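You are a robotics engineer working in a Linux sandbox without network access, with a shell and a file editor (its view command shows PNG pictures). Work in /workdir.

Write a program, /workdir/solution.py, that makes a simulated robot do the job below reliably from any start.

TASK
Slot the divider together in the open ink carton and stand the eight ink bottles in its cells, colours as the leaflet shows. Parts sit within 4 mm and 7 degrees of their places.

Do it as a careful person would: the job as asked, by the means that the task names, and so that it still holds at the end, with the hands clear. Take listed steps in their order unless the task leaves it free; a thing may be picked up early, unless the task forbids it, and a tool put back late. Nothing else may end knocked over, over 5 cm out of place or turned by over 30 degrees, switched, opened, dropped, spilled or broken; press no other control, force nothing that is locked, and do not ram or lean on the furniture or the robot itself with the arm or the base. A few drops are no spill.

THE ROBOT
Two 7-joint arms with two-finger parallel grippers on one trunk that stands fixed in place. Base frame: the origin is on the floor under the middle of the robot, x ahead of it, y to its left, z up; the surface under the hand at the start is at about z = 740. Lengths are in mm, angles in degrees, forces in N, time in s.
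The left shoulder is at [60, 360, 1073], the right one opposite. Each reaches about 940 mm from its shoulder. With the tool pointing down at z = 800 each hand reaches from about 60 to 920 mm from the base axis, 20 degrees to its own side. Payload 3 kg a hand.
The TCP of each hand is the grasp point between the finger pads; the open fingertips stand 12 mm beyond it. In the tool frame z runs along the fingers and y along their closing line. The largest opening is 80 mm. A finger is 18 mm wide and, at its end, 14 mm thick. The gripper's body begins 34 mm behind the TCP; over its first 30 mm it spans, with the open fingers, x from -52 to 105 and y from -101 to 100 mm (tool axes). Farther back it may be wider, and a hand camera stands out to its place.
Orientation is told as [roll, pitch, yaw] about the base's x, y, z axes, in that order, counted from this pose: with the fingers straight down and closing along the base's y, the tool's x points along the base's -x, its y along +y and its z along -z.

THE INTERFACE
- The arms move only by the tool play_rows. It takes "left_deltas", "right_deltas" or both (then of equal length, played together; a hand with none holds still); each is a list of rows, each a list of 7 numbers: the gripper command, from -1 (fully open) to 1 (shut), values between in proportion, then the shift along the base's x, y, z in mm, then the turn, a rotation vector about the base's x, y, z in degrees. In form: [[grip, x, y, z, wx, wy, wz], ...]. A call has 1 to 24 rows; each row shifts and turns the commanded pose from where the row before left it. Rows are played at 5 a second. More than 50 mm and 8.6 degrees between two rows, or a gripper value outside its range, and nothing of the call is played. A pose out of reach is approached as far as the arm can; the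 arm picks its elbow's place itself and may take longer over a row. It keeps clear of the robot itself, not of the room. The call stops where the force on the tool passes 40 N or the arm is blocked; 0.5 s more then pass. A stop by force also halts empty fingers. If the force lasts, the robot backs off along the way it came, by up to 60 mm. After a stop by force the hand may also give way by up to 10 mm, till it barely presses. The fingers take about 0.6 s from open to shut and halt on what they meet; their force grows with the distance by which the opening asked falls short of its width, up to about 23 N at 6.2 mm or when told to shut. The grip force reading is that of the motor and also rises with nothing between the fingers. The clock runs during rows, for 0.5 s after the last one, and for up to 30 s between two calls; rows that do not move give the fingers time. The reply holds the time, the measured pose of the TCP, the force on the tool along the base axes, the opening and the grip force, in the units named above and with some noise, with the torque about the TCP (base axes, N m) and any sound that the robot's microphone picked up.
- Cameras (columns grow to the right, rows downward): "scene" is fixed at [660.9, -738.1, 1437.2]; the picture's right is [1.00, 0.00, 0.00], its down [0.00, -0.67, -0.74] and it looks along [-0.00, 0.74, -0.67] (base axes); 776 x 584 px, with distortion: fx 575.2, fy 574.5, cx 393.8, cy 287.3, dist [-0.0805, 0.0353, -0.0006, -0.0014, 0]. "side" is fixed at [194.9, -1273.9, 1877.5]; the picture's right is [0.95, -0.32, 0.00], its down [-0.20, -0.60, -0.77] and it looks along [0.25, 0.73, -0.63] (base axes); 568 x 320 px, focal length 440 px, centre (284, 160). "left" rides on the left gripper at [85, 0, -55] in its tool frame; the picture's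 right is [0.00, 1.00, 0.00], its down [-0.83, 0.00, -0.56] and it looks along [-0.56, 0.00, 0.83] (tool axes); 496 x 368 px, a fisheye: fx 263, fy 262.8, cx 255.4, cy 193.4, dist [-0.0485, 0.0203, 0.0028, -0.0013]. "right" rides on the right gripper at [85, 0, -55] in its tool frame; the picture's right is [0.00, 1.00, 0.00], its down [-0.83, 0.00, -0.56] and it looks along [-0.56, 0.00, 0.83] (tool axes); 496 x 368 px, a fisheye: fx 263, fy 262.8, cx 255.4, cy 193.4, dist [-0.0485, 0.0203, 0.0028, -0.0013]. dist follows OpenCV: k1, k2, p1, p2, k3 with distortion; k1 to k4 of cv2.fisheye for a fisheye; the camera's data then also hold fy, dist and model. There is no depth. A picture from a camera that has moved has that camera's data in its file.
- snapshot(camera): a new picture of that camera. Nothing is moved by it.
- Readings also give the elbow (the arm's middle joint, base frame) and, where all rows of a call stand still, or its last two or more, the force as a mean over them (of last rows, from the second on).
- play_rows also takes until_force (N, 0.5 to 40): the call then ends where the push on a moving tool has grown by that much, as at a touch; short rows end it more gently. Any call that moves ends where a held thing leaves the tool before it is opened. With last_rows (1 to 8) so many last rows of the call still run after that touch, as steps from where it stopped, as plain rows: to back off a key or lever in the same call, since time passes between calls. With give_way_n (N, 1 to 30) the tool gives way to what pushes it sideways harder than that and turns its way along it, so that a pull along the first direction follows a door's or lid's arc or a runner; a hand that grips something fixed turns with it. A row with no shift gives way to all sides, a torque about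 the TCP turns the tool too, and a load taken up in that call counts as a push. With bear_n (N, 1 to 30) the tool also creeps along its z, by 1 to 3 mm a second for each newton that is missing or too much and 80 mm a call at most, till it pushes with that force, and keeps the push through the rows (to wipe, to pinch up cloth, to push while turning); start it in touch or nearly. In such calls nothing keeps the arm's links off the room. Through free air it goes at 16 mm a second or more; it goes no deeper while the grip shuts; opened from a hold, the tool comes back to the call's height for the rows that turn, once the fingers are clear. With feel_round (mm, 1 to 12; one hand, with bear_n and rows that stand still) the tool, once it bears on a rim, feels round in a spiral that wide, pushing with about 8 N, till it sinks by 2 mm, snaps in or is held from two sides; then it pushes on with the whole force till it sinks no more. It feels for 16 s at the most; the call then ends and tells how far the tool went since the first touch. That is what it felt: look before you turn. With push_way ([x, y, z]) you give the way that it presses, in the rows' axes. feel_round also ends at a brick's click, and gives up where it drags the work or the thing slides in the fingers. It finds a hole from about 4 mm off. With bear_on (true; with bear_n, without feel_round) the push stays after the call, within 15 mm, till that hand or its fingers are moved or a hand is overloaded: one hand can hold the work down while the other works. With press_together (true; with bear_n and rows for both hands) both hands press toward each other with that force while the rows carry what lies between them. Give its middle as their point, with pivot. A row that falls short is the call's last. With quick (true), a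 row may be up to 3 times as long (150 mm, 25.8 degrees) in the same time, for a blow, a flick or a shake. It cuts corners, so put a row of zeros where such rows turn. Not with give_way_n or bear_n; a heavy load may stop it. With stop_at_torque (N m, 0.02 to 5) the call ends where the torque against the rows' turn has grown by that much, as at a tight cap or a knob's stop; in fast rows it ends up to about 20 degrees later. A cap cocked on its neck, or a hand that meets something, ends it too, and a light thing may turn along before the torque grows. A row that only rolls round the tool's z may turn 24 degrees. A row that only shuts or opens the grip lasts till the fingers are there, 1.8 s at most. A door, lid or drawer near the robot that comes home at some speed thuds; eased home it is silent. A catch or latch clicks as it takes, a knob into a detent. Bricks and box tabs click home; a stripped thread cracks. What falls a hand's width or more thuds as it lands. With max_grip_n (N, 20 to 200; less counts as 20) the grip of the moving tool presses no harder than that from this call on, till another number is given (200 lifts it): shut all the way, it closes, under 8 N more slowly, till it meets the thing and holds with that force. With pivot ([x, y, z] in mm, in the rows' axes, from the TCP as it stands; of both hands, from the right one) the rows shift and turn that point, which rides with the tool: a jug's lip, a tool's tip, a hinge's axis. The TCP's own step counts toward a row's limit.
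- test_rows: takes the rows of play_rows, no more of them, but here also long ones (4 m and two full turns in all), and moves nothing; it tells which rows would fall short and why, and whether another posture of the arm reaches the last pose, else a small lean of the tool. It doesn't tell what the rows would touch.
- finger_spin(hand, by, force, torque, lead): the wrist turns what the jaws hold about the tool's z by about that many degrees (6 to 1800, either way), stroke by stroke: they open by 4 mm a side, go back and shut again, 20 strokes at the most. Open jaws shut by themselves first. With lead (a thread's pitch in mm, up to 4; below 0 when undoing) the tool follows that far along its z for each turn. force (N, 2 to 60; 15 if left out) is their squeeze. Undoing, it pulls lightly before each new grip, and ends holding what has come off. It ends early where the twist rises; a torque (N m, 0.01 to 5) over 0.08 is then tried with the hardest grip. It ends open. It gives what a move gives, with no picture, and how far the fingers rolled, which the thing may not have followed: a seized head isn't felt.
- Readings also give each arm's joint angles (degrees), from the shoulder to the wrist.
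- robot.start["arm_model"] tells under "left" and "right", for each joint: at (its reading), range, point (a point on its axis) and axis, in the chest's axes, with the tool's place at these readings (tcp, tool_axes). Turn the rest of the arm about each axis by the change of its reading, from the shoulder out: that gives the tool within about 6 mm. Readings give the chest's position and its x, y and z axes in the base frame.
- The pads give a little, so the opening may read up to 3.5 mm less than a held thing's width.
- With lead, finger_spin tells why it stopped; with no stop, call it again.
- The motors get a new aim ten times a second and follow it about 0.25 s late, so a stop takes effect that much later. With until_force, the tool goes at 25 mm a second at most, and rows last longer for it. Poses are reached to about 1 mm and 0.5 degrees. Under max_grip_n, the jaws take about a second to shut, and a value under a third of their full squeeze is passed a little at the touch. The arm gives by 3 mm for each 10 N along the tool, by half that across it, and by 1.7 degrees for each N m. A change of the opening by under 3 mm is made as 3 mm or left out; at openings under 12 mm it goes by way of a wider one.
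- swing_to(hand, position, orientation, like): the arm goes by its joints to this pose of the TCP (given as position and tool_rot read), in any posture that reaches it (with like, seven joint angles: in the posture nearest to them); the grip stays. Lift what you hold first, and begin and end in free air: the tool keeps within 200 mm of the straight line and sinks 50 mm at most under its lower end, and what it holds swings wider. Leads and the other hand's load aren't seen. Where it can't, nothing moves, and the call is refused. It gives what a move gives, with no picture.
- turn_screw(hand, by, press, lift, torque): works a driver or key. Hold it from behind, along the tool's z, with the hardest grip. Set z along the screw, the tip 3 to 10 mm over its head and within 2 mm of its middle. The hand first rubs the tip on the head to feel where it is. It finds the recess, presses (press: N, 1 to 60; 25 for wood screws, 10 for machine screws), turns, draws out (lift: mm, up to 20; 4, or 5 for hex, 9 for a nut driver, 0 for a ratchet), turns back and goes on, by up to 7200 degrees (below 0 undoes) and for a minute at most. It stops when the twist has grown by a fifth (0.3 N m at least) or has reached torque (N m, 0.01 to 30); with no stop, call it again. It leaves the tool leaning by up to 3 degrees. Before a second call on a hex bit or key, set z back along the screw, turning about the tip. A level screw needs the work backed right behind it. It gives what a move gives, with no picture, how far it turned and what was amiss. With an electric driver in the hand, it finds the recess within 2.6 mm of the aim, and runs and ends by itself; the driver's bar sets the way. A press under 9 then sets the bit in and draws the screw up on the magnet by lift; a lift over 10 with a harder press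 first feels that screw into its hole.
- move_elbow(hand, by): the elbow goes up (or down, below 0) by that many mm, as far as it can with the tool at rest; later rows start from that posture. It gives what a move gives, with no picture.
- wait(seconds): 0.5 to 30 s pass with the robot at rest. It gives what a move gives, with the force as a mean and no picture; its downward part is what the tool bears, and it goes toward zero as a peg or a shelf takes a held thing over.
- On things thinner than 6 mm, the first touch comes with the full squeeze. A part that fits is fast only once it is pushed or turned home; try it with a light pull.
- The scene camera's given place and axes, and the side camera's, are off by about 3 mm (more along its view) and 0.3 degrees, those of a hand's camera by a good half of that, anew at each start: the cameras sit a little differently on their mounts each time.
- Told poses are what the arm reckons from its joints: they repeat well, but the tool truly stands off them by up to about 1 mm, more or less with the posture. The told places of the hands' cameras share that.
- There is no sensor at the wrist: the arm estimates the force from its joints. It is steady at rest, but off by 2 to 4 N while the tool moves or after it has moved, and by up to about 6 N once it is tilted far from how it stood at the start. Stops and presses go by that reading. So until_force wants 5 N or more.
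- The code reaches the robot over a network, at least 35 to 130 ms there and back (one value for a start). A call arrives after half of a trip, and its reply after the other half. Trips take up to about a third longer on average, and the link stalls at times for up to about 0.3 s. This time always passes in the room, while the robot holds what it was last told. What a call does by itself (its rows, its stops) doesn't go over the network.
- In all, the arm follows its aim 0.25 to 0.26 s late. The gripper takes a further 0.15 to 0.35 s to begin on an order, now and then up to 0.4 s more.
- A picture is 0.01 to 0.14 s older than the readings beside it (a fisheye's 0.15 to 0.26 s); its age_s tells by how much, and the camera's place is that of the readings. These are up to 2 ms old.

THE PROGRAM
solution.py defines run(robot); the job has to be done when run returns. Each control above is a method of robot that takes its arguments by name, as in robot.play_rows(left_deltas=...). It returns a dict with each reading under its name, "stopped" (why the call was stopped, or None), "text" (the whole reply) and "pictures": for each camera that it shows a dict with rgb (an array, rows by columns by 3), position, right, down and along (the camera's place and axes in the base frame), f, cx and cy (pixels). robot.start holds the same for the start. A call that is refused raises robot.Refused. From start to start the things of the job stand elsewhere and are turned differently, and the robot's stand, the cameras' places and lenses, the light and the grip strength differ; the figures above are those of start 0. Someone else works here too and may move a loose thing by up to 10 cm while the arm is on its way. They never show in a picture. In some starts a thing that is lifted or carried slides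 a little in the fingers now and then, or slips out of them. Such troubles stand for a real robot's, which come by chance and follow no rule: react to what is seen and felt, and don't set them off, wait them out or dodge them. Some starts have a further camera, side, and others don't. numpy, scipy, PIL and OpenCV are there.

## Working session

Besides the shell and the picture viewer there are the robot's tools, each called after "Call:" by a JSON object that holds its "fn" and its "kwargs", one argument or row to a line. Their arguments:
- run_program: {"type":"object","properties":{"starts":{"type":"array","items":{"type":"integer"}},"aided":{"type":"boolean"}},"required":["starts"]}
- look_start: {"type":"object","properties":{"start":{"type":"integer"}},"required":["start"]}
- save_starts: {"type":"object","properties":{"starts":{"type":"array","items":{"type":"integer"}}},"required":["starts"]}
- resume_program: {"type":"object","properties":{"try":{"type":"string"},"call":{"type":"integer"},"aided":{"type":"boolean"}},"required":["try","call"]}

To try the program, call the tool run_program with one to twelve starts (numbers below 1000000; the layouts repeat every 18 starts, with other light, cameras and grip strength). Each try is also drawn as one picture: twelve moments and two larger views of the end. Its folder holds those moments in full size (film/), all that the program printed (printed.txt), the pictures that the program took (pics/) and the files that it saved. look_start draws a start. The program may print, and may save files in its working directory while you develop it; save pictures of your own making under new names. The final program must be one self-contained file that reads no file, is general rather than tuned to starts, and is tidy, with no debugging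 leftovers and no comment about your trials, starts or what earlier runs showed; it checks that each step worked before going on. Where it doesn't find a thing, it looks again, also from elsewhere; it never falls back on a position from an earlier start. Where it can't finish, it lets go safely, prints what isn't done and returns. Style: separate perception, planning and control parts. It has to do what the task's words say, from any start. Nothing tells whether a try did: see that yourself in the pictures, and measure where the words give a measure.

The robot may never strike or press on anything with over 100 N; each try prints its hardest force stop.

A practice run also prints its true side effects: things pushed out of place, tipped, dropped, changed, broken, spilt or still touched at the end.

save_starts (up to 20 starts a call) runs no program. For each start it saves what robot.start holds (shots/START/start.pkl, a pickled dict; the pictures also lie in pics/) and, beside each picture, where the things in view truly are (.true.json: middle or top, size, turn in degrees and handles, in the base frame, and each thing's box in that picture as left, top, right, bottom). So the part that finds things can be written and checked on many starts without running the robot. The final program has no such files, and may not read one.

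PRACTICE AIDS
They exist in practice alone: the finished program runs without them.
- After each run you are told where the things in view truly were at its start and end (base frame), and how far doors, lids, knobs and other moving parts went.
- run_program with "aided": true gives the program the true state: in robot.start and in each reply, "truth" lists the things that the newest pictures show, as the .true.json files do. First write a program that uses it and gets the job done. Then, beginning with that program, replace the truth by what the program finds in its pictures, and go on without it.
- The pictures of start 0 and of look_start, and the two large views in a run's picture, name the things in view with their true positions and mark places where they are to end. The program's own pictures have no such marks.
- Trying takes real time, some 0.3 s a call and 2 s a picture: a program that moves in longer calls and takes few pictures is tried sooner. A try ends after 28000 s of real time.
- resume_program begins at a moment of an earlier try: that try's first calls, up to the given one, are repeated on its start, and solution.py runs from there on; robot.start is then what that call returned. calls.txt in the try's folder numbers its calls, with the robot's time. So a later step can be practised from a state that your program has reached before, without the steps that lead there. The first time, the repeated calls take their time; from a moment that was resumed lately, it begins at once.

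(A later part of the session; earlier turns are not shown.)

```bash
cd /workdir; cat src/e_plan.py src/f_arm.py
```

```text
# ============================================================================================
# Planning: grasps, set-down poses and ways through the air
# ============================================================================================

SIDE = {'left': 1, 'right': -1}
OTHER = {'left': 'right', 'right': 'left'}
SHOULDER = {hand: np.array([60.0, 360.0 * side, 1073.0]) for hand, side in SIDE.items()}
WRIST_BEHIND_TOOL, WRIST_OFFSET = 207.0, 88.0
LEAST_STRETCH, MOST_STRETCH, MOST_WRIST_TURN = 215.0, 714.0, 160.0
HOVER = 50.0
OVER_ALL = TABLE + WALL + BOTTLE_HIGH + 16
CAP_GRIP = BOTTLE_HIGH - 7
PITCHES = (0, 10, -10, 20, -20, 28, -28, 35)
OFF_MIDDLE = (0, 20, -20, 28, -28, 50, -50)
FINGERTIP = np.array([9.0, 0.0, 11.0])
FEEL_ON = 7.0
HEMMED_IN = 90.0
HAND_OVER_POINT, LEAST_HAND_GAP = np.array([480.0, 0.0, 960.0]), 12.0


def stretch(hand, pose):
    """About how far the wrist has to be from the shoulder."""
    along = pose.axes[:, 2]
    arm = SHOULDER[hand] - pose.drawn_back(WRIST_BEHIND_TOOL).position
    return math.hypot(length(np.cross(arm, along)) - WRIST_OFFSET, arm @ along)


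def wrist_turn(hand, pose):
    """How far the last joint is from the middle of its range."""
    return pose.yaw - heading(pose.position - SHOULDER[hand]) + 45 * SIDE[hand]


def unwound(hand, pose):
    """The same pose, with the yaw by which the wrist gets there within its range."""
    return replace(pose, yaw=pose.yaw - wrist_turn(hand, pose) + wrap(wrist_turn(hand, pose)))


def strain(hand, poses):
    """How awkward these poses are for the arm; infinite when one is out of its reach."""
    stretches = [stretch(hand, pose) for pose in poses]
    turned = abs(wrist_turn(hand, poses[0]))
    if max(stretches) > MOST_STRETCH or min(stretches) < LEAST_STRETCH or turned > MOST_WRIST_TURN:
        return math.inf
    return (0.5 * max(0, max(stretches) - 690) + 0.2 * max(0, 260 - min(stretches))
            + 0.3 * max(0, turned - 130) + 0.02 * abs(wrist_turn(hand, poses[0]) - 45 * SIDE[hand]))


def width_between_fingers(load):
    """The width of a thing, given in tool axes, where the fingers meet it."""
    if load.kind == 'bottle':
        return 2 * (CAP_RADIUS if load.to_own(np.zeros(3))[2] > CAP_FROM else BOTTLE_RADIUS)
    return (STRIP_LENGTH[load.kind], STRIP_THICK, STRIP_HIGH)[np.abs(load.axes[1]).argmax()]


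def openings(load):
    """The openings with which to come to a thing, given in tool axes, and to leave it."""
    width = width_between_fingers(load)
    return min(80.0, width + (21 if width < STRIP_HIGH else 12)), min(80.0, width + 9)


def centred(load):
    """A thing, given in tool axes, as the shutting fingers leave it: square between the pads."""
    if load.kind == 'bottle':
        across = Y - load.axes[1, 2] * load.axes[:, 2]
    else:
        across = max([*load.axes.T, *-load.axes.T], key=lambda axis: axis[1])
    correction = Rotation.align_vectors([Y], [across])[0].as_rotvec(degrees=True)
    load = moved(load, spin(correction), np.zeros(3))
    return replace(load, position=load.position - load.middle[1] * Y)


def bottle_grasps(bottle):
    """Ways to hold a bottle: each a cost and the tool poses that give that hold."""
    cap = bottle.to_base(CAP_GRIP * UP)
    if bottle.upright:
        for pitch in PITCHES:
            yield 0.7 * abs(pitch), [Pose(cap, bottle.yaw + yaw, pitch) for yaw in range(0, 360, 15)]
        return
    capward = heading(bottle.axes[:, 2])
    for pitch in (42, 48, 36):
        yield abs(pitch - 42), [Pose(cap + 2 * UP, capward, pitch)]
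    for pitch, half in itertools.product((0, 15, -15), (0, 180)):
        yield abs(pitch), [Pose(bottle.to_base(35 * UP) + 3 * UP, capward + half, pitch)]


def top_grasps(strip, alongs=(0, 20, -20), depths=(3, 0, -3)):
    """Ways to hold a standing strip by its faces at its top edge."""
    for pitch, depth, along in itertools.product(PITCHES, depths, alongs):
        top = strip.to_base((STRIP_HIGH - depth) * UP)
        yield (0.7 * abs(pitch) + (3 - depth) + 0.4 * abs(along),
               [Pose(top + along * unit(yaw), yaw, pitch) for yaw in (strip.yaw, strip.yaw + 180)])


def fallen_grasps(strip):
    """Ways to hold a strip in any pose: by its faces, by its long edges or by its ends.

    The fingers are to feel their way on from these poses by FEEL_ON.
    """
    alongs = [x for x in OFF_MIDDLE if abs(x) < STRIP_LENGTH[strip.kind] / 2 - 9]
    grips = [(1, 2, (x, 0, z), 7.0) for x in alongs for z in (0, STRIP_HIGH)]
    grips += [(2, 1, (x, 0, STRIP_HIGH / 2), -1.5) for x in alongs]
    grips += [(0, 1, (0, 0, z), -1.5) for z in (14, 24, 34) if strip.kind == 'short']
    for (closing, over, point, overlap), sign, pitch in itertools.product(grips, (1, -1), (0, 15, -15, 30, -30)):
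        across = sign * strip.axes[:, closing]
        axes = Pose(np.zeros(3), heading(across) - 90, 0, math.degrees(math.asin(across[2]))).axes @ turn(pitch * Y)
        inward = strip.axes[:, over] * math.copysign(1, strip.axes[:, over] @ axes[:, 2])
        pose = Pose.of(strip.to_base(point) - (np.abs(inward @ axes) @ FINGERTIP - overlap) * inward, axes)
        gripper, = carried(pose.drawn_back(-FEEL_ON), None, openings(strip.seen_from(pose))[0])
        if pose.lean < 50 and inward @ axes[:, 2] > 0.5 and gripper.gap(strip) > 1:
            yield 0.5 * pose.lean + 0.1 * abs(point[0]) + 10 * (closing == 0), [pose]


def tip_depth(pose):
    """How far the fingertips reach below the TCP."""
    return np.abs(pose.axes[2]) @ FINGERTIP


def carried(pose, load, opening):
    """The gripper and what it holds, at this pose."""
    gripper = Thing('gripper', pose.position, pose.axes, opening=opening)
    return [gripper, load.riding_on(pose)] if load else [gripper]


def raised(pose, load=None):
    """The pose lifted till the gripper and its load are over all things but the leaflet."""
    lowest = min(thing.bounds[0][2] for thing in carried(pose, load, 80))
    return pose.shifted(max(0.0, OVER_ALL + (0 if load else 25) - lowest) * UP)


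@dataclass
class Transfer:
    cost: float
    hand: str
    thing: Thing
    target: Thing
    grasp: Pose
    set_down: Pose


class Planner:
    def __init__(self, world):
        self.world = world
        self.refused = []

    def is_refused(self, hand, pose):
        return any(hand == other and same_pose(pose, refused) for other, refused in self.refused)

    def clearance(self, movers, obstacles):
        gap = min(mover.points[:, 2].min() - TABLE + 4 for mover in movers)
        for mover in movers:
            if self.world.wall:
                gap = min(gap, -self.world.wall.to_own(mover.points)[:, 1].max())
            for obstacle in obstacles:
                gap = mover.gap(obstacle, min(gap, 25.0))
        return gap

    def best_pose(self, hand, poses, opening, obstacles, budget=math.inf):
        """The cost and the pose that the hand reaches most easily and with the most room."""
        best = (budget, None)
        options = []
        for pose in poses:
            pose = unwound(hand, pose)
            options.append((strain(hand, [pose, pose.drawn_back(HOVER), pose.shifted(100 * UP)]), pose))
        for cost, pose in sorted(options, key=lambda option: option[0]):
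            if cost >= best[0]:
                break
            if self.is_refused(hand, pose):
                continue
            room = math.inf
            for near in (pose, pose.shifted(20 * UP), pose.drawn_back(22), pose.drawn_back(HOVER), pose.shifted(100 * UP)):
                room = min(room, self.clearance(carried(near, None, opening), obstacles))
                total = cost + 0.15 * max(0, 15 - room) ** 2
                if room < 1.8 or total >= best[0]:
                    break
            else:
                best = (total, pose)
        return best

    def set_down(self, hand, load, target, but=None, budget=math.inf):
        """The cost and the best tool pose for putting a held thing at target; None is the other hand."""
        if target is None:
            return self.hand_over(hand, load, budget)[:2]
        obstacles = [thing for thing in self.world.things(but) if not (self.crosses(target) and thing.kind == 'long')]
        return self.best_pose(hand, self.set_down_poses(load, target), openings(load)[1], obstacles, budget)

    def crosses(self, target):
        return target.kind == 'short' and target.gap(self.world.carton) < 5

    def set_down_poses(self, load, target):
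        """The tool poses that bring a held thing to target, or as near as the fingertips allow.

        A short strip is let go before they meet the long strip that it crosses.
        """
        lowest_tip = target.bounds[1][2] + 2.5 if self.crosses(target) else TABLE + 3
        poses = []
        for degrees in range(0, 360, 15 if load.kind == 'bottle' else 180):
            axes = target.axes @ turn(degrees * UP) @ load.axes.T
            if axes[2, 2] < -0.5 and abs(axes[2, 1]) < 0.1:
                pose = Pose.of(target.position - axes @ load.position, axes)
                poses.append(pose.at_height(max(pose.position[2], lowest_tip + tip_depth(pose))))
        return poses

    def hand_over(self, hand, load, budget=math.inf):
        """The cost and the poses of this hand and the other one for passing a held strip on."""
        best = (budget, None, None)
        giver = Thing('gripper', np.zeros(3), np.eye(3), opening=openings(load)[1])
        alongs = [x for x in OFF_MIDDLE if abs(x) < STRIP_LENGTH[load.kind] / 2 - 9]
        for hold_cost, holds in top_grasps(Thing(load.kind, np.zeros(3), np.eye(3)), alongs, (3,)):
            for hold in holds if 0.3 * hold_cost < best[0] else ():
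                hold = Pose.of(load.to_base(hold.position), load.axes @ hold.axes)
                room = min(giver.gap(*carried(hold.drawn_back(back), None, 24)) for back in (0, 30))
                apart, down = normalised(UP - hold.axes[:, 2]), normalised(UP + hold.axes[:, 2])
                for yaw in (0, 30, -30) if room > LEAST_HAND_GAP and hold.axes[2, 2] > -0.5 else ():
                    across = -SIDE[hand] * unit(90 + yaw)
                    axes = np.column_stack([across, -UP, np.cross(UP, across)]) @ [apart, down, np.cross(apart, down)]
                    give = unwound(hand, Pose.of(HAND_OVER_POINT - axes @ load.middle, axes))
                    take = unwound(OTHER[hand], Pose.of(give.position + axes @ hold.position, axes @ hold.axes))
                    cost = (0.3 * hold_cost + 0.2 * give.lean + 0.02 * (40 - room) ** 2 + 0.1 * abs(yaw)
                            + strain(hand, [give]) + strain(OTHER[hand], [take]))
                    if cost < best[0] and not (self.is_refused(hand, give) or self.is_refused(OTHER[hand], take)):
                        best = (cost, give, take)
        return best

    def grasps(self, thing):
        if thing.kind == 'bottle':
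            return bottle_grasps(thing)
        return top_grasps(thing) if self.world.in_rack(thing) else fallen_grasps(thing)

    def transfer(self, thing, target, busy_hand, budget=math.inf):
        """The best way to bring a thing to target with one grasp, or None."""
        best = None
        obstacles = self.world.things(but=thing)
        for hold_cost, poses in sorted(self.grasps(thing), key=lambda option: option[0]):
            load = centred(thing.seen_from(poses[0]))
            for hand in SIDE:
                cost = hold_cost + 2 * (hand != busy_hand) + 0.03 * max(0, -SIDE[hand] * thing.position[1])
                if cost >= budget or target and not self.set_down_poses(load, target):
                    continue
                pick_cost, grasp = self.best_pose(hand, poses, openings(load)[0], obstacles, budget - cost)
                if grasp:
                    cost, held = cost + pick_cost, centred(thing.seen_from(grasp))
                    put_cost, pose = self.set_down(hand, held, target, thing, budget - cost)
                    if pose:
                        best = Transfer(cost + put_cost, hand, thing, target, grasp, pose)
                        budget = best.cost
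        return best

    def free_spots(self, thing, room):
        """Spots of the table in easy reach with this much room round them, the handiest first."""
        others = self.world.things(but=thing)
        marks = [resting('bottle', 'black', (x, y), 0) for x, y in self.world.free_table
                 if 300 < x < 700 and abs(y) < 450]
        spots = [mark.position for mark in marks if all(mark.gap(other, room) >= room for other in others)]
        return sorted(spots, key=lambda spot: length(spot - thing.position) + length(spot - self.world.carton.position))

    def asides(self, thing):
        """Where a thing can go for now, the best first: to stand, to the other hand (None) or to lie."""
        if thing.kind == 'bottle':
            standing = [resting('bottle', thing.colour, spot, 0) for spot in self.free_spots(thing, 50)[:12]]
        else:
            others = [other for other in self.world.things(but=thing) if other is not self.world.rack]
            standing = [strip for strip in self.world.grooves(thing.kind)
                        if all(strip.gap(other) > 10 for other in others)] + [None]
        lying = [resting(thing.kind, thing.colour, spot, yaw, lying=True)
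                 for spot in self.free_spots(thing, 100)[:3] for yaw in (0, 180, 90, 270)]
        return standing + lying

    def first_transfer(self, thing, targets, busy_hand):
        return next(filter(None, (self.transfer(thing, target, busy_hand) for target in targets)), None)

    def make_room(self, thing, busy_hand):
        """The transfer that takes the nearest bottle away from a thing that is hemmed in, or None."""
        bottles = [other for other in self.world.loose if other is not thing and other.kind == 'bottle']
        for bottle in sorted(bottles, key=lambda other: other.gap(thing, HEMMED_IN)):
            if bottle.gap(thing, HEMMED_IN) < HEMMED_IN:
                targets = [resting('bottle', bottle.colour, spot, 0) for spot in self.free_spots(bottle, 50)]
                targets = [target for target in targets if target.gap(thing, 2 * HEMMED_IN) > HEMMED_IN + 20]
                transfer = self.first_transfer(bottle, targets[:12], busy_hand)
                if transfer:
                    return transfer
        return None

    def next_transfer(self, busy_hand):
        """The next move and the place that it fills, if any.

        A fallen part is picked up first, and a part that cannot go straight to its place is moved aside.
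        """
        world = self.world
        for thing in world.loose:
            transfer = not world.is_ready(thing) and self.first_transfer(thing, self.asides(thing), busy_hand)
            if transfer:
                return transfer, None
        step = min(place.step for place in world.open_places())
        places = [place for place in world.open_places() if place.step == step]
        for place in places:
            transfer = None
            for thing in filter(world.is_ready, filter(place.suits, world.loose)):
                budget = transfer.cost if transfer else math.inf
                transfer = self.transfer(thing, world.seat(place), busy_hand, budget) or transfer
            if transfer:
                return transfer, place
        for thing in world.loose:
            if not world.is_ready(thing) or any(place.suits(thing) for place in places):
                transfer = (world.is_ready(thing) and self.first_transfer(thing, self.asides(thing), busy_hand)
                            or self.make_room(thing, busy_hand))
                if transfer:
                    return transfer, None
        raise Trouble('no way found to bring the next part to its place')

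    def routes(self, hand, start, goal, load, opening):
        """Ways from start to goal that go up, across and down and keep clear of all things."""
        first, last = raised(start, load), raised(goal, load)
        obstacles = self.world.things()
        least = min(12.0, *(self.clearance(carried(pose, load, opening), obstacles) - 1 for pose in (first, last)))
        for back, up in sorted(itertools.product((0, 60, 130, 220), (0, 50, 120)), key=sum):
            way = [first, *(pose.shifted(up * UP - min(back, max(0, pose.position[0] - 350)) * X)
                            for pose in (first, last)), last]
            poses = [pose for a, b in zip(way, way[1:]) for pose in steps(a, b, 25, 10)]
            if all(LEAST_STRETCH - 20 < stretch(hand, pose) < MOST_STRETCH + 5
                   and self.clearance(carried(pose, load, opening), obstacles) > least for pose in poses):
                yield [*way, goal]

    def viewpoints(self, spot, yaws, busy_hand):
        """Hands and poses from which to look down at a spot of the table closely, the easiest first."""
        options = []
        for hand, yaw, pitch in itertools.product(SIDE, yaws, (15, 0)):
            pose = Pose(np.array([*spot[:2], TABLE + 150]) + (15 - pitch) * 3 * unit(yaw), yaw, pitch)
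            pose = unwound(hand, pose)
            if self.clearance(carried(pose, None, 80), self.world.things()) > 15:
                options.append((strain(hand, [pose]) + 0.2 * (15 - pitch) + 15 * (hand != busy_hand), hand, pose))
        return [option[1:] for option in sorted(options, key=lambda option: option[0]) if option[0] < math.inf]


def same_pose(a, b):
    return length(a.position - b.position) < 8 and length(a.angles - b.angles) < 5


def steps(start, goal, most_shift, most_turn):
    """Poses that lead from start to goal in even steps no larger than these."""
    count = max(math.ceil(length(goal.position - start.position) / most_shift),
                math.ceil(np.abs(goal.angles - start.angles).sum() / most_turn))
    return [start.towards(goal, (i + 1) / count) for i in range(count)]


# ============================================================================================
# Control: one arm with its gripper and its camera
# ============================================================================================

MOST_ROWS = 24


class Arm:
    def __init__(self, robot, hand):
        self.robot, self.hand = robot, hand
        self.grip = -1.0
        self.load = None
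        self.least_opening = 0.0
        self.mount_error = np.zeros(3)
        self.reading_error = np.zeros(3)
        self.pose = None
        self.read(robot.start)

    def read(self, reply):
        position = reply[f'{self.hand}_position'] - self.reading_error
        self.pose = unwound(self.hand, Pose(position, *reply[f'{self.hand}_tool_rot'][::-1]))
        self.opening = reply[f'{self.hand}_opening']

    def rows(self, way, most_shift, most_turn):
        poses = [pose for a, b in zip([self.pose, *way], way) for pose in steps(a, b, most_shift, most_turn)]
        return [[self.grip, *(b.position - a.position).tolist(),
                 *Rotation.from_matrix(b.axes @ a.axes.T).as_rotvec(degrees=True).tolist()]
                for a, b in zip([self.pose, *poses], poses)]

    def play(self, rows, **limits):
        """Plays the rows and tells whether they ended at a touch that limits asked for."""
        for first in range(0, len(rows), MOST_ROWS):
            reply = self.robot.play_rows(**{f'{self.hand}_deltas': rows[first:first + MOST_ROWS]}, **limits)
            self.read(reply)
            stopped = reply['stopped']
            if self.load and (self.opening < self.least_opening or 'left the tool' in (stopped or '')):
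                name, self.load = self.load.name, None
                raise Trouble(f'the {name} slipped out of the {self.hand} hand')
            if stopped and not limits:
                raise Trouble(f'the {self.hand} arm was stopped: {stopped}')
            if stopped:
                return True
        return False

    def can_follow(self, way):
        rows = self.rows(way, 400, 80)
        return not rows or 'fall short' not in self.robot.test_rows(**{f'{self.hand}_deltas': rows[:MOST_ROWS]})['text']

    def move(self, *way, step=40.0):
        self.play(self.rows(way, step, 7.5) + [[self.grip] + [0.0] * 6])
        if length(self.pose.position - way[-1].position) > 4:
            self.play(self.rows(way[-1:], step, 7.5) + [[self.grip] + [0.0] * 6])
            if length(self.pose.position - way[-1].position) > 4:
                raise Trouble(f'the {self.hand} arm fell short')

    def settle(self, goal):
        for _ in range(4):
            if length((self.pose.position - goal.position)[:2]) < 0.45 and abs(self.pose.yaw - goal.yaw) < 0.4:
                return
            self.move(goal)

    def feel(self, goal, force, step):
        """Goes toward goal and tells whether the tool met something on the way."""
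        return self.play(self.rows([goal], step, 3.0), until_force=force)

    def set_opening(self, width):
        self.grip = 1 - width / 40
        self.play([[self.grip] + [0.0] * 6])

    def grasp(self, thing):
        """Shuts the fingers on a thing and checks that they hold something of its width."""
        load = centred(thing.seen_from(self.pose))
        width, before = width_between_fingers(load), self.opening
        self.set_opening(0)
        if not max(1.0, width - 4) < self.opening < width + 3:
            self.set_opening(before)
            raise Trouble(f'the {self.hand} hand missed the {thing.name}')
        self.load, self.least_opening = load, max(0.8, width - 8)

    def release(self):
        load, self.load = self.load, None
        self.set_opening(openings(load)[1])

    def look(self):
        """Takes a picture; its camera data also tell by how much the arm's readings are off."""
        view = View(self.robot.snapshot(camera=self.hand)['pictures'][self.hand], self.opening, self.mount_error)
        error = self.pose.position - view.tool.position
        self.reading_error = self.reading_error + error
        self.pose = self.pose.shifted(-error)
        return view

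    def calibrate(self, views):
        error = mount_error(views)
        self.mount_error = self.mount_error + error
        for view in views:
            view.eye = view.eye + view.tool.axes @ error
```

```bash
cd /workdir; cat src/g_job.py
```

```text
# ============================================================================================
# The job
# ============================================================================================

MOST_MOVES, MOST_TROUBLES = 45, 16
NUDGES = ((0, 0), (0, 0), (0, 1.5), (0, -1.5), (1.5, 0), (-1.5, 0))
MOST_PROUD = 4.5


def stations(hand, second_look):
    """Poses high over the table from which the hand's camera surveys its side."""
    side = SIDE[hand]
    poses = ([(600, 60, 0, 20), (380, 200, 0, 25), (520, 560, 20, 10)] if second_look else
             [(480, 230, 0, 10), (520, 200, 0, -22), (620, 420, -60, 10)])
    return [Pose(np.array([x, y * side, 1080.0]), yaw * side, pitch) for x, y, yaw, pitch in poses]


def rest_pose(hand):
    return Pose(np.array([400.0, 560.0 * SIDE[hand], 1040.0]), 20.0 * SIDE[hand])


class Job:
    def __init__(self, robot):
        self.robot = robot
        self.world = World()
        self.planner = Planner(self.world)
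        self.arms = {hand: Arm(robot, hand) for hand in SIDE}
        self.arm = self.arms['right']
        self.surveyed = False
        self.failures = []

    def run(self):
        troubles = 0
        for _ in range(MOST_MOVES):
            try:
                if not self.surveyed:
                    self.survey()
                    self.surveyed = True
                if not self.world.open_places():
                    self.inspect_carton([place for place in self.world.places if place.part.kind == 'bottle'])
                    if self.world.open_places():
                        raise NotSeen('all bottles in their cells')
                    break
                self.advance()
            except Trouble as trouble:
                print(f'{trouble}; looking round again')
                troubles, self.surveyed = troubles + 1, False
                if troubles >= MOST_TROUBLES:
                    break
                self.robot.wait(seconds=2)
        self.finish()

    # ---- getting about

    def use(self, hand):
        """Makes this hand the working one; the other one waits out of the way."""
        self.arm = other = self.arms[OTHER[hand]]
        if not same_pose(other.pose, rest_pose(other.hand)):
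            self.travel(rest_pose(other.hand))
        self.arm = self.arms[hand]
        return self.arm

    def travel(self, goal, then=()):
        arm = self.arm
        opening = max(arm.opening, 40 * (1 - arm.grip))
        for way in itertools.islice(self.planner.routes(arm.hand, arm.pose, goal, arm.load, opening), 4):
            if arm.can_follow([*way, *then]):
                if way[0].position[2] > arm.pose.position[2] + 5:
                    arm.move(way[0], step=20)
                return arm.move(*way[1:])
        raise NoWay(arm.hand)

    # ---- looking

    def look_round(self, second_look):
        views = []
        for arm in sorted(self.arms.values(), key=lambda arm: arm is not self.arm):
            self.use(arm.hand)
            if not arm.load:
                arm.grip = -1.0
            own = []
            for pose in stations(arm.hand, second_look):
                self.travel(pose)
                own.append(arm.look())
            if not arm.load and not arm.mount_error.any():
                arm.calibrate(own)
            views += own
        return views

    def look_closely(self, spot, yaws):
        """A close view of a spot by a free hand at one of these yaws, or None if it cannot be had."""
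        for hand, pose in self.planner.viewpoints(spot, yaws, self.arm.hand):
            if not self.arms[hand].load:
                try:
                    self.use(hand).grip = -1.0
                    self.travel(pose)
                    return self.arm.look()
                except NoWay:
                    continue
        return None

    def look_all_round(self, spot):
        views = [self.look_closely(spot, yaws) for yaws in ((-60, -30, -90), (60, 30, 90))]
        views.append(self.look_closely(spot, (180, 150, -150)) or self.look_closely(spot, (0,)))
        return list(filter(None, views))

    def held(self):
        return [arm.load for arm in self.arms.values() if arm.load]

    def missing(self, *kinds):
        return [(kind, colour) for kind, colour in self.world.missing(self.held()) if kind in kinds]

    def survey(self):
        """Finds all things anew. What is not found at once is sought closely and from elsewhere."""
        world = self.world
        search = Search(self.look_round(second_look=False))
        try:
            find_fixtures(world, search)
        except NotSeen:
            search = Search(search.views + self.look_round(second_look=True))
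            find_fixtures(world, search)
        world.loose = []
        self.seek_bottles(search)
        views = search.views
        if self.missing('long', 'short'):
            close_views = self.look_all_round(world.rack.position) or views
            self.track('rack', close_views)
            world.add_found(strips_in_rack(world, close_views), self.held())
            views = views + close_views
        if world.missing(self.held()):
            views = views + self.inspect_carton(world.open_places())
        if world.missing(self.held()):
            second_views = self.look_round(second_look=True)
            self.seek_bottles(Search(search.views + second_views))
            self.seek_fallen(views + second_views)

    def seek_bottles(self, search):
        for _, colour in self.missing('bottle'):
            self.world.add_found(bottles_on_table(search, colour), self.held())

    def seek_fallen(self, views):
        world = self.world
        for _, colour in self.missing('bottle'):
            world.add_found(bottles_in_open_cells(world, views, colour), self.held())
        for spot in card_spots(views, world.things())[:4]:
            close_views = self.look_all_round(spot) if self.missing('long', 'short') else []
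            for kind, _ in self.missing('long', 'short') if len(close_views) > 1 else ():
                world.add_found(fallen_strips(kind, spot, close_views, views, world.things()), self.held())

    def track(self, kind, views, also=()):
        """Updates the carton or the rack, and what stands in it, from close views."""
        world = self.world
        old = getattr(world, kind)
        held = [self.arm.load.riding_on(self.arm.pose)] if self.arm.load else []
        new = tracked(old, views, [*world.things(but=old), *held, *also])
        if kind == 'rack':
            world.loose = [part.following(old, new) if world.in_rack(part) else part for part in world.loose]
        setattr(world, kind, new)

    def follow(self, thing, view):
        """Updates a loose part from a close view. A strip in the rack is found by way of the rack."""
        world = self.world
        index = world.loose.index(thing)
        if world.in_rack(thing):
            self.track('rack', [view])
        else:
            world.loose[index] = tracked(thing, [view], world.things(but=thing))
        return world.loose[index]

    def inspect_carton(self, places):
        """Looks into the carton from two sides and notes which of these places are filled."""
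        world, views = self.world, []
        for side in (45, -45):
            before = world.carton
            view = self.look_closely(before.position, [before.yaw + side, before.yaw + side + 180])
            if not view:
                raise NotSeen('the carton from close by')
            self.track('carton', [view])
            for earlier in views:
                earlier.eye = earlier.eye + world.carton.position - before.position
            views.append(view)
        for place in places:
            place.filled = is_seated(world, place, views)
        return views

    # ---- handling

    def advance(self):
        """Makes the next move."""
        for arm in self.arms.values():
            if arm.load:
                return self.free_hand(arm.hand)
        transfer, place = self.planner.next_transfer(self.arm.hand)
        if self.take(transfer):
            self.fill(place) if place else self.put_aside(transfer.target)

    def free_hand(self, hand):
        arm = self.use(hand)
        for target in self.planner.asides(arm.load.riding_on(arm.pose)):
            if self.planner.set_down(hand, arm.load, target)[1]:
                return self.put_aside(target)
        raise Trouble(f'no spot found for the {arm.load.name}')

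    def come_to(self, pose, then):
        """Travels to pose. Where the arm cannot go on as planned, the planner learns of it."""
        try:
            self.travel(pose, then)
        except NoWay:
            self.planner.refused.append((self.arm.hand, then[0]))
            raise

    def take(self, transfer):
        """Grasps a thing. Gives False where the arm cannot make this transfer after all."""
        world, thing, grasp = self.world, transfer.thing, transfer.grasp
        arm = self.use(transfer.hand)
        load = centred(thing.seen_from(grasp))
        arm.grip = 1 - openings(load)[0] / 40
        try:
            self.come_to(grasp.drawn_back(HOVER),
                         [grasp, raised(grasp, load), raised(transfer.set_down, load), transfer.set_down])
        except NoWay:
            return False
        seen = self.follow(thing, arm.look())
        turned = 0 if thing.kind == 'bottle' and thing.upright else wrap(seen.yaw - thing.yaw)
        grasp = replace(grasp, position=seen.to_base(thing.to_own(grasp.position)), yaw=grasp.yaw + turned)
        self.close_on(seen, grasp, feeling=thing.kind != 'bottle' and not world.in_rack(seen))
        world.loose.remove(seen)
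        return True

    def close_on(self, thing, grasp, feeling=False):
        """Goes in to the grasp pose, or with feeling on till the fingertips touch, and grasps."""
        arm, hover = self.arm, grasp.drawn_back(HOVER)
        arm.settle(hover)
        try:
            if arm.feel(grasp.drawn_back(4 if feeling else 0), 10, 5):
                raise Trouble(f'the fingers met something on their way to the {thing.name}')
            arm.settle(grasp.drawn_back(4 if feeling else 0))
            if feeling and arm.feel(grasp.drawn_back(-FEEL_ON), 6, 1):
                arm.move(arm.pose.drawn_back(0.8))
            arm.grasp(thing)
        except Trouble:
            self.failures.append((arm.hand, grasp))
            if sum(hand == arm.hand and same_pose(grasp, pose) for hand, pose in self.failures) > 1:
                self.planner.refused.append((arm.hand, grasp))
            arm.move(hover, step=15)
            raise

    def hand_over(self):
        """Passes a strip on to the other hand, which takes it by its top edge."""
        giver = self.arm
        _, give, take = self.planner.hand_over(giver.hand, giver.load)
        if not give:
            raise Trouble(f'the {giver.load.name} cannot be passed on')
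        self.come_to(give, [give])
        giver.look()
        giver.settle(give)
        strip = giver.load.riding_on(giver.pose)
        self.arm = taker = self.arms[OTHER[giver.hand]]
        taker.grip = 1 - openings(strip.seen_from(take))[0] / 40
        self.come_to(take.drawn_back(2 * HOVER), [take])
        taker.look()
        try:
            self.close_on(strip, take)
        except Trouble:
            taker.move(take.drawn_back(2 * HOVER))
            raise
        giver.release()
        giver.move(give.drawn_back(2 * HOVER), step=15)

    def carry_over(self, target):
        """Carries the load over target and gives the planned set-down pose."""
        arm = self.arm
        pose = self.planner.set_down(arm.hand, arm.load, target)[1]
        if not pose:
            raise Trouble(f'no room to put the {arm.load.name} down')
        self.come_to(raised(pose, arm.load), [pose])
        return pose

    def look_past_load(self):
        """Takes a picture, and notes from it how far a held bottle has slid in the fingers."""
        arm = self.arm
        view = arm.look()
        if arm.load.kind == 'bottle':
            arm.load = track_held(arm.load, view) or arm.load
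        return view

    def aim(self, planned, target):
        """The set-down pose nearest to the planned one, for the load as it is held now."""
        poses = self.planner.set_down_poses(self.arm.load, target)
        if not poses:
            raise Trouble(f'the {self.arm.load.name} has turned in the fingers')
        pose = min(poses, key=lambda pose: abs(wrap(pose.yaw - planned.yaw)))
        return replace(pose, yaw=planned.yaw + wrap(pose.yaw - planned.yaw))

    def lower(self, pose, to_touch):
        """Lowers the load to pose and tells whether it got there."""
        arm = self.arm
        touched = arm.feel(pose.shifted(5 * UP) if to_touch else pose, 9, 4)
        if to_touch and not touched:
            arm.feel(pose.shifted(-4 * UP), 6, 1.5)
        return arm.pose.position[2] < pose.position[2] + 8

    def let_go(self):
        arm = self.arm
        arm.release()
        arm.move(raised(arm.pose), step=15)

    def insert(self, part, kind):
        """Puts the load into the carton or the rack, in whose axes part is given."""
        world, arm = self.world, self.arm

        def target():
            return part.riding_on(getattr(world, kind))

        def over_rim(pose):
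            return pose.shifted((getattr(world, kind).bounds[1][2] + 8 - arm.load.riding_on(pose).position[2]) * UP)

        pose = self.carry_over(target())
        self.track(kind, [self.look_past_load()])
        for along, across in NUDGES:
            above = over_rim(self.aim(pose, target()))
            arm.move(above.at_height(max(arm.pose.position[2], above.position[2])), above, step=20)
            self.track(kind, [self.look_past_load()])
            pose = self.aim(pose, target()).shifted(along * unit(pose.yaw) + across * unit(pose.yaw + 90))
            arm.settle(over_rim(pose))
            if self.lower(pose, to_touch=not self.planner.crosses(target())):
                return self.let_go()
            arm.move(arm.pose.at_height(above.position[2]), step=10)
        raise Trouble(f'the {part.name} does not go into the {kind}')

    def press_home(self, strip):
        """Pushes on a strip with the shut fingers and feels whether it is down in its place."""
        arm = self.arm
        above, home = arm.pose, arm.pose.at_height(strip.bounds[1][2] + tip_depth(arm.pose))
        arm.set_opening(0)
        arm.feel(home.shifted(12 * UP), 9, 5)
        for force in (6, 15):
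            arm.feel(home.shifted(-5 * UP), force, 1.5)
            proud = arm.pose.position[2] - home.position[2]
            if proud < MOST_PROUD:
                break
        arm.move(above, step=15)
        if proud >= MOST_PROUD:
            raise Trouble(f'the {strip.name} stands {proud:.0f} mm proud')

    def fill(self, place):
        world = self.world
        self.insert(place.part, 'carton')
        if place.part.kind == 'short':
            self.press_home(world.seat(place))
        if place.part.kind == 'bottle':
            view = self.arm.look()
            self.track('carton', [view], also=[world.seat(place)])
            place.filled = is_seated(world, place, [view])
        else:
            self.inspect_carton([place])
        if not place.filled:
            raise NotSeen(f'the {place.part.name} in its place')

    def put_aside(self, target):
        """Passes the load on, or puts it into the rack or on the table, where a new survey will find it."""
        world, arm = self.world, self.arm
        if target is None:
            return self.hand_over()
        if world.in_rack(target):
            self.insert(target.seen_from(world.rack), 'rack')
        else:
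            pose = self.carry_over(target)
            self.look_past_load()
            pose = self.aim(pose, target)
            arm.move(raised(pose, arm.load), pose.shifted(25 * UP), step=20)
            if not self.lower(pose, to_touch=True):
                raise Trouble(f'the {arm.load.name} met something on its way down')
            self.let_go()
        self.surveyed = False

    def finish(self):
        for hand, arm in self.arms.items():
            try:
                if arm.load:
                    self.free_hand(hand)
            except Trouble as trouble:
                print(trouble)
        try:
            for hand in SIDE:
                self.use(hand)
        except Trouble as trouble:
            print(trouble)
        left = [place.part.name for place in self.world.open_places()]
        print('not done: the leaflet could not be read' if not self.world.places else
              f'not done: {", ".join(left)}' if left else 'done')


def run(robot):
    Job(robot).run()
```

```bash
cd /workdir; cat tmp/dbg.py tmp/x4.py tmp/lg.sh tmp/mk.sh; ls runs | tail -8; tmp/lg.sh 017_start43 INJ 200 | grep -v "cannot follow" | grep -v "seated.*False" | head -70
```

```text
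# ---------------- debug harness (development only)
import json, time, traceback
_L = open('log.txt', 'w'); _META = []; _TRUTH = [None]; _T0 = time.time(); _NOW = [0]
def log(*a): _L.write(f'{_NOW[0]:6.1f} ' + ' '.join(str(np.round(x, 1).tolist()) if isinstance(x, np.ndarray) else f'{x:.2f}' if isinstance(x, float) else str(x) for x in a) + '\n'); _L.flush()
_print = print
def print(*a): log('PRINT', *a); _print(*a)
def fp(p): return f'{np.round(p.position).astype(int).tolist()} y{p.yaw:.0f} p{getattr(p,"pitch",0):.0f} r{getattr(p,"roll",0):.0f}' if p else None
def _wrap(cls, name, after=None, before=None):
    f = cls[name] if isinstance(cls, dict) else getattr(cls, name)
    def g(*a, **k):
        if before: before(*a, **k)
        r = f(*a, **k)
        if after: after(r, *a, **k)
        return r
    cls.__setitem__(name, g) if isinstance(cls, dict) else setattr(cls, name, g)
def _true(thing):
    if not _TRUTH[0]: return ''
    c = [t for t in _TRUTH[0] if thing.kind in t['name'] and (thing.kind != 'bottle' or thing.colour in t['name'])]
    if not c: return 'truth: none'
    t = min(c, key=lambda t: length(thing.middle - t['centre'])); return f'err {np.round(thing.middle - t["centre"], 1).tolist()} tilt {t["tilt"]}'
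_SUP = [0]
_FIT = [None]
_wrap(globals(), 'fit', lambda r, *a, **k: (_SUP.__setitem__(0, float(r[1])), _FIT.__setitem__(0, r[0])))
_wrap(globals(), 'is_seated', lambda r, w, p, v: log('  seated', p.part.name, bool(r), _SUP[0], (_FIT[0].middle - w.seat(p).middle) @ w.carton.axes, _true(_FIT[0]) if r else ''))
_GR = [0, None, False]; _CAP = dict(time=800, troubles=4)
_INJ = dict(plan={}, n=0, left=None)
def _grasped(r, s, t):
    _GR[:2] = _NOW[0], s.pose.position; log('  grasped', s.opening)
    _INJ['left'] = _INJ['plan'].get(_INJ['n']); _INJ['n'] += 1; _INJ['open'] = 1 - (s.opening + 9) / 40
_wrap(Arm, 'release', before=lambda s: _INJ.__setitem__('left', None))
_wrap(Arm, 'grasp', _grasped)
_wrap(Job, 'survey', before=lambda s: _GR.__setitem__(2, True))
MOST_TROUBLES = _CAP['troubles']
def _dump(truth):
    log('  TRUTH', '; '.join(f"{t['name'][:5]} {[round(c) for c in t['centre']]} y{t['yaw']:.0f} t{t['tilt']:.0f}" for t in truth if t['tilt'] > 4 and 'leaflet' not in t['name'] or 'divider' in t['name']))
_tracked = tracked
def tracked(t, *a, **k):
    try: r = _tracked(t, *a, **k)
    except NotSeen: log('  track', t.name, _SUP[0], 'FAIL', fp(t), _true(t)); raise
    log('  track', t.name, _SUP[0], r.position - t.position, wrap(r.yaw - t.yaw), _true(r)); return r
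_wrap(globals(), 'track_held', lambda r, t, v: log('  held', t.name, _SUP[0], *((r.position - t.position, float(np.degrees(np.arcsin(np.cross(t.axes[:, 2], r.axes[:, 2])[1]))), _true(r.riding_on(v.tool))) if r else ('FAIL',))))
_wrap(Job, 'take', before=lambda s, t: log('TAKE', t.thing.name, t.hand, f'cost {t.cost:.0f}', fp(t.grasp), '->', fp(t.set_down)), after=lambda r, s, t: r or log('  REFUSED'))
_wrap(Job, 'lower', lambda r, s, p, **k: log('  lower', r, s.arm.pose.position - p.position))
_wrap(Job, 'survey', lambda r, s: log('SURVEY missing', list(s.world.missing(s.held())), '; '.join(f'{t.name[:5]} {t.middle[0]:.0f},{t.middle[1]:.0f} y{t.yaw:.0f}' + ('' if t.kind in ('carton', 'rack', 'leaflet') or s.world.is_ready(t) and t.kind == 'bottle' else ' ' + _true(t) if s.world.is_ready(t) else f' FALLEN z{t.middle[2]:.0f} t{math.degrees(math.acos(min(1,t.axes[2,2]))):.0f} {_true(t)}') for t in (s.world.carton, s.world.rack, s.world.leaflet, *s.world.loose))))
_wrap(Job, 'hand_over', lambda r, s: log('  handed over', s.arm.opening, _true(s.arm.load.riding_on(s.arm.pose))), before=lambda s: log('HAND OVER'))
_wrap(Job, 'put_aside', before=lambda s, t: log('  aside', t and fp(t), t and t.upright))
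_wrap(Arm, 'feel', lambda r, s, g, f, st: r and f != 9 and log('  touch', f, s.pose.position - g.position))
_wrap(Arm, 'can_follow', lambda r, s, w: r or log('  cannot follow', _NOW[1], [fp(p) for p in w]))
_wrap(Arm, 'calibrate', lambda r, s, v: log('mount', s.hand, s.mount_error))
_NOW.append('')
class _Robot:
    def __init__(s, r): s.r = r; s.start = r.start; s.Refused = r.Refused; s.last = r.start
    def __getattr__(s, n):
        def g(**k):
            key = next((x for x in k if x.endswith('_deltas')), None); drop = False
            if n == 'play_rows' and _INJ['left'] is not None:
                rows = k[key]
                if _INJ['left'] < len(rows):
                    i = _INJ['left']; rows = (rows + [[0.] * 7] * 4)[:min(24, i + 4)]
                    k[key] = rows[:i] + [[max(-1, _INJ['open']), *x[1:]] for x in rows[i:]]; _INJ['left'] = None; drop = True
                else: _INJ['left'] -= len(rows)
            r = getattr(s.r, n)(**k)
            if drop: r = dict(s.r.play_rows(**{key: [[1.] + [0.] * 6]})); r['stopped'] = 'INJECTED: the held thing left the tool'
            _NOW[0] = r.get('time', _NOW[0])
            if 'left_opening' in r: s.last = r
            if n == 'test_rows': _NOW[1] = r['text'][:400]
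            if n == 'snapshot':
                _TRUTH[0] = r.get('truth'); st = [f.name for f in traceback.extract_stack()]
                _META.append(dict(tag=st[-3], cam=k['camera'], truth=r.get('truth'), opening=s.last.get(k['camera'] + '_opening'))); json.dump(_META, open('meta.json', 'w')); log('  pic', len(_META) - 1, st[-3])
            if r.get('stopped') and 'changed by as much' not in r['stopped']:
                h = 'left' if 'left_deltas' in k else 'right'
                log('  STOP', r['stopped'], 'since grasp', float(_NOW[0] - _GR[0]), np.array(r[h + '_position']) - (_GR[1] if _GR[1] is not None else 0))
            if n == 'snapshot' and _GR[2] and _NOW[0] > 30 and r.get('truth'): _GR[2] = False; _dump(r['truth'])
            if _NOW[0] > _CAP['time']: raise SystemExit
            return r
        return g
def _setup(robot): pass
def run(robot):
    _setup(robot)
    try: Job(_Robot(robot)).run()
    except SystemExit: print('harness time cap')
    finally: log('END real', time.time() - _T0, 'cpu', time.process_time())

def _setup(robot):
    global MOST_TROUBLES
    MOST_TROUBLES = 5; _CAP['time'] = 900
    rng = np.random.default_rng(int(abs(robot.start['left_position'][0] * 100 + robot.start['right_position'][1] * 7)))
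    _INJ['plan'] = {int(rng.choice([0, 1, 1, 2])): int(rng.integers(7, 15))}; log('plan', _INJ['plan'])
    def stop(r, s, p):
        if all(q.filled for q in s.world.places[:4]): log('STRIPS DONE'); raise SystemExit
    _wrap(Job, 'fill', stop)
#!/bin/sh
# lg.sh rundir [from-pattern] : condensed log
grep -vE "  pic |mount |  track (carton|rack) 0\.[3-9][0-9] \[|  held " runs/$1/log.txt | sed -E 's/(carto|rack|leafl) [-0-9,]+ y[-0-9]+; //g; s/(red b|green|blue |black) [-0-9,]+ y[-0-9]+(; |$)//g; s/divider //' | awk -v p="${2:-.}" '$0~p{f=1} f' | cut -c1-${3:-230}
#!/bin/sh
# mk.sh [extra files...] : builds solution.py
cd /workdir; cat src/[a-z]_*.py "$@" > solution.py; python3 -c "import ast;ast.parse(open('solution.py').read())"; wc -l solution.py
016_start33
016_start34
017_start37
017_start40
017_start41
017_start43
017_start47
017_start50
  98.7   STOP INJECTED: the held thing left the tool since grasp 6.10 [-98.5, -240.4, 97.5]
  98.7 PRINT the short strip slipped out of the left hand; looking round again
 103.9   TRUTH long  [437, -46, 768] y-91 t0; short [476, 68, 741] y-32 t90; short [613, 266, 772] y-94 t0; short [663, 262, 772] y-94 t0
 185.5 SURVEY missing [] short 664,260 y86 err [0.8, -1.7, -1.0] tilt 0; short 614,264 y86 err [0.9, -2.5, -1.0] tilt 0; short 477,67 y148 FALLEN z742 t88 err [0.5, -0.8, 1.4] tilt 90
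 185.5 TAKE short strip left cost 47 [482, 76, 756] y-122 p-15 r-1 -> [480, 17, 965] y-90 p-52 r0
 204.1   track short strip 0.64 [-0.6, -1.2, 0.0] -0.25 err [-0.2, -1.9, 1.4] tilt 90
 216.9   touch 6 [0.9, 0.6, 5.1]
 219.8   grasped 74.90
 219.8   aside None None
 219.8 HAND OVER
 236.2   grasped 2.50
 239.7   handed over 2.50 err [0.3, -2.4, 1.2] tilt 54
 245.1 PRINT no spot found for the short strip; looking round again
 250.7   TRUTH long  [437, -46, 768] y-91 t0; short [476, -229, 1057] y0 t10; short [613, 266, 772] y-94 t0; short [663, 262, 772] y-94 t0
 284.7 SURVEY missing [] short 664,260 y86 err [0.8, -1.6, -1.0] tilt 0; short 614,264 y86 err [0.9, -2.3, -1.0] tilt 0
 291.8 PRINT no spot found for the short strip; looking round again
 297.6   TRUTH long  [437, -46, 768] y-91 t0; short [476, -229, 1057] y0 t10; short [613, 266, 772] y-94 t0; short [663, 262, 772] y-94 t0
 331.3 SURVEY missing [] short 664,260 y86 err [0.8, -1.5, -1.0] tilt 0; short 614,264 y86 err [0.9, -2.3, -1.0] tilt 0
 338.5 PRINT no spot found for the short strip; looking round again
 344.3   TRUTH long  [437, -46, 768] y-91 t0; short [477, -229, 1057] y0 t10; short [613, 266, 772] y-94 t0; short [663, 262, 772] y-94 t0
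 377.6 SURVEY missing [] short 664,260 y86 err [1.1, -1.6, -1.0] tilt 0; short 614,264 y86 err [1.2, -2.3, -1.0] tilt 0
 384.7 PRINT no spot found for the short strip; looking round again
 384.7 PRINT no spot found for the short strip
 384.7 PRINT not done: short strip, short strip, short strip, green bottle, red bottle, blue bottle, black bottle, blue bottle, black bottle, green bottle, red bottle
 384.7 END real 484.41 cpu 30.83
```

```bash
cd /workdir; tmp/lg.sh 017_start37 INJ 170 | grep -v "seated.*False" | awk '/cannot follow/{n++; if(n>1) next} {print}' | head -48; grep -m1 "cannot follow" runs/017_start37/log.txt | cut -c1-900; echo; tmp/lg.sh 017_start40 INJ 170 | grep -v "cannot follow" | grep -v "seated.*False" | head -24
```

```text
  98.9   STOP INJECTED: the held thing left the tool since grasp 4.70 [-121.5, -141.9, 97.4]
  98.9 PRINT the short strip slipped out of the left hand; looking round again
 104.3   TRUTH long  [473, -111, 768] y-132 t0; short [569, 4, 741] y-49 t90; short [685, 120, 772] y-51 t0; short [724, 151, 772] y-51 t0
 181.0 SURVEY missing [] short 723,151 y129 err [-1.4, 0.3, -1.0] tilt 0; short 684,120 y129 err [-1.3, -0.2, -1.0] tilt 0; short 569,3 y-50 FALLEN z742 t89 err [-0.1, -0
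 181.0 TAKE short strip right cost 56 [551, 25, 758] y131 p30 r1 -> [496, -24, 974] y-11 p13 r49
 187.7   track short strip 0.74 [0.1, 0.6, 0.0] 0.09 err [0.0, -0.2, 0.8] tilt 90
 196.3   touch 6 [-0.9, 1.7, 4.8]
 198.8   grasped 46.60
 198.8   aside None None
 198.8 HAND OVER
 219.6   grasped 2.60
 223.0   handed over 2.60 err [-1.2, -1.1, 0.9] tilt 43
 226.3   aside [761, 183, 747] y129 p0 r0 True
 235.4   touch 6 [0.5, 0.4, 4.8]
 235.4   lower True [0.5, 0.4, 0.8]
 242.9   TRUTH long  [473, -111, 768] y-132 t0; short [764, 183, 772] y129 t1; short [685, 120, 772] y-51 t0; short [724, 152, 772] y-51 t0
 280.4 SURVEY missing [] short 762,184 y129 err [-2.2, 0.6, -1.0] tilt 1; short 723,152 y129 err [-0.9, -0.1, -1.0] tilt 0; short 684,120 y129 err [-0.6, 0.2, -1.0] tilt 
 280.4 TAKE short strip left cost 1 [684, 120, 792] y-51 p0 r0 -> [473, -113, 804] y-42 p0 r0
 280.4   cannot follow left hand would fall short: row 6, 7 (row 6: joint 1 at its end (1 is at the shoulder); short by 17.0 mm and 0.0 degrees; another posture of the ar
 280.4   REFUSED
 280.4 TAKE short strip left cost 1 [723, 152, 792] y-51 p0 r0 -> [473, -113, 804] y-42 p0 r0
 280.4   REFUSED
 280.4 TAKE short strip left cost 1 [762, 184, 792] y-51 p0 r0 -> [473, -113, 804] y-42 p0 r0
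 280.4   REFUSED
 280.4 TAKE short strip left cost 8 [684, 120, 792] y-51 p10 r0 -> [473, -113, 806] y-42 p10 r-0
 280.4   REFUSED
 280.4 TAKE short strip left cost 8 [684, 120, 792] y-51 p-10 r0 -> [473, -113, 806] y-42 p-10 r0
 296.1   grasped 2.20
 309.2   lower True [0.2, -0.3, 0.7]
 318.8   touch 6 [0.0, -0.6, 10.4]
 320.9   touch 15 [0.2, -0.5, 10.3]
 322.7 PRINT the short strip stands 5 mm proud; looking round again
 329.2   TRUTH long  [484, -120, 745] y-132 t90; short [764, 183, 772] y129 t0; short [474, -112, 771] y-42 t0; short [724, 152, 772] y-51 t0
 384.6   seated short strip True 0.61 [-0.6, -0.0, 0.0] err [0.4, -0.1, -4.3] tilt 0
 384.6 SURVEY missing [] short 762,183 y129 err [-2.2, 0.4, -1.0] tilt 0; short 723,152 y129 err [-0.9, -0.2, -1.0] tilt 0
 384.6 TAKE short strip left cost 10 [723, 152, 792] y-51 p10 r0 -> [501, -83, 806] y-42 p10 r0
 396.5   grasped 2.20
 396.5 PRINT no clear way found for the left arm; looking round again
 404.1   TRUTH long  [484, -120, 745] y-132 t90; short [764, 183, 772] y129 t0; short [474, -112, 771] y-42 t0; short [482, 230, 1059] y0 t1
 429.1 SURVEY missing [] short 763,183 y129 err [-1.1, -0.0, -1.0] tilt 0
 436.6   aside [724, 152, 747] y129 p0 r0 True
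 445.0   lower False [0.2, 0.4, 13.9]
 451.9   touch 6 [0.1, 0.4, 3.9]
 451.9   lower True [0.1, 0.4, -0.1]
 458.1   TRUTH long  [484, -120, 745] y-132 t90; short [764, 183, 772] y129 t0; short [474, -112, 771] y-42 t0; short [726, 151, 772] y-51 t0
 495.5 SURVEY missing [] short 762,183 y129 err [-1.8, 0.2, -1.0] tilt 0; short 723,152 y129 err [-2.6, 0.7, -1.0] tilt 0
 495.5 TAKE short strip left cost 8 [723, 152, 792] y-51 p-10 r0 -> [501, -83, 806] y-42 p-10 r0
 504.7   grasped 2.20
 280.4   cannot follow left hand would fall short: row 6, 7 (row 6: joint 1 at its end (1 is at the shoulder); short by 17.0 mm and 0.0 degrees; another posture of the arm reaches the last pose) ['[705, 134, 889] y-150 p15 r0', '[705, 134, 889] y-150 p15 r0', '[684, 120, 881] y-51 p0 r0', '[684, 120, 881] y-51 p0 r0', '[684, 120, 842] y-51 p0 r0', '[684, 120, 792] y-51 p0 r0', '[684, 120, 890] y-51 p0 r0', '[473, -113, 890] y-42 p0 r0', '[473, -113, 804] y-42 p0 r0']

  87.0   STOP INJECTED: the held thing left the tool since grasp 4.50 [114.3, -69.2, 97.3]
  87.0 PRINT the short strip slipped out of the left hand; looking round again
  92.2   TRUTH long  [719, 62, 768] y-94 t0; short [574, 156, 760] y-118 t96; short [497, 222, 772] y-93 t0; short [547, 219, 772] y-93 t0
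 168.3 SURVEY missing [] short 547,220 y87 err [0.2, 0.9, -1.0] tilt 0; short 497,223 y87 err [0.2, 0.7, -1.0] tilt 0; short 573,157 y61 FALLEN z761 t97 err [-1.0, 1.5, 1
 168.3 TAKE short strip left cost 51 [563, 155, 776] y-35 p-13 r26 -> [480, 17, 967] y-90 p-56 r0
 185.6   track short strip 0.65 [-1.6, 0.5, 0.0] -0.02 err [-2.7, 2.0, 1.2] tilt 96
 196.1   touch 6 [-3.4, -2.3, 6.5]
 201.8 PRINT the left hand missed the short strip; looking round again
 209.5   TRUTH long  [719, 62, 768] y-94 t0; short [574, 156, 760] y-118 t96; short [497, 222, 772] y-93 t0; short [547, 219, 772] y-93 t0
 285.1 SURVEY missing [] short 547,220 y87 err [-0.2, 0.7, -1.0] tilt 0; short 497,223 y87 err [-0.1, 0.5, -1.0] tilt 0; short 573,157 y-119 FALLEN z761 t97 err [-1.4, 1.
 285.1 TAKE short strip left cost 51 [562, 155, 776] y-35 p-13 r27 -> [480, 17, 967] y-90 p-56 r0
 302.5   track short strip 0.60 [-2.2, 0.3, 0.0] 0.48 err [-3.5, 1.8, 1.2] tilt 96
 314.7   touch 6 [-2.8, -1.9, 6.7]
 320.1 PRINT the left hand missed the short strip; looking round again
 327.9   TRUTH long  [719, 62, 768] y-94 t0; short [574, 156, 760] y-118 t96; short [497, 222, 772] y-93 t0; short [547, 219, 772] y-93 t0
 404.5 SURVEY missing [] short 547,220 y87 err [-0.1, 0.6, -1.0] tilt 0; short 497,222 y87 err [-0.0, 0.4, -1.0] tilt 0; short 573,157 y62 FALLEN z762 t97 err [-1.3, 1.3,
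 404.5 TAKE short strip left cost 52 [560, 129, 761] y61 p-30 r8 -> [456, 20, 961] y-20 p-20 r-42
 404.5   REFUSED
 404.5 TAKE short strip left cost 55 [560, 129, 761] y-119 p30 r-8 -> [456, 20, 961] y-200 p20 r42
 428.4   track short strip 0.64 [0.1, 0.6, 0.0] -0.48 err [-1.2, 1.7, 1.5] tilt 96
 436.2   touch 6 [-1.2, -3.3, 5.4]
 438.8   grasped 46.80
 438.8   aside None None
 438.8 HAND OVER
```

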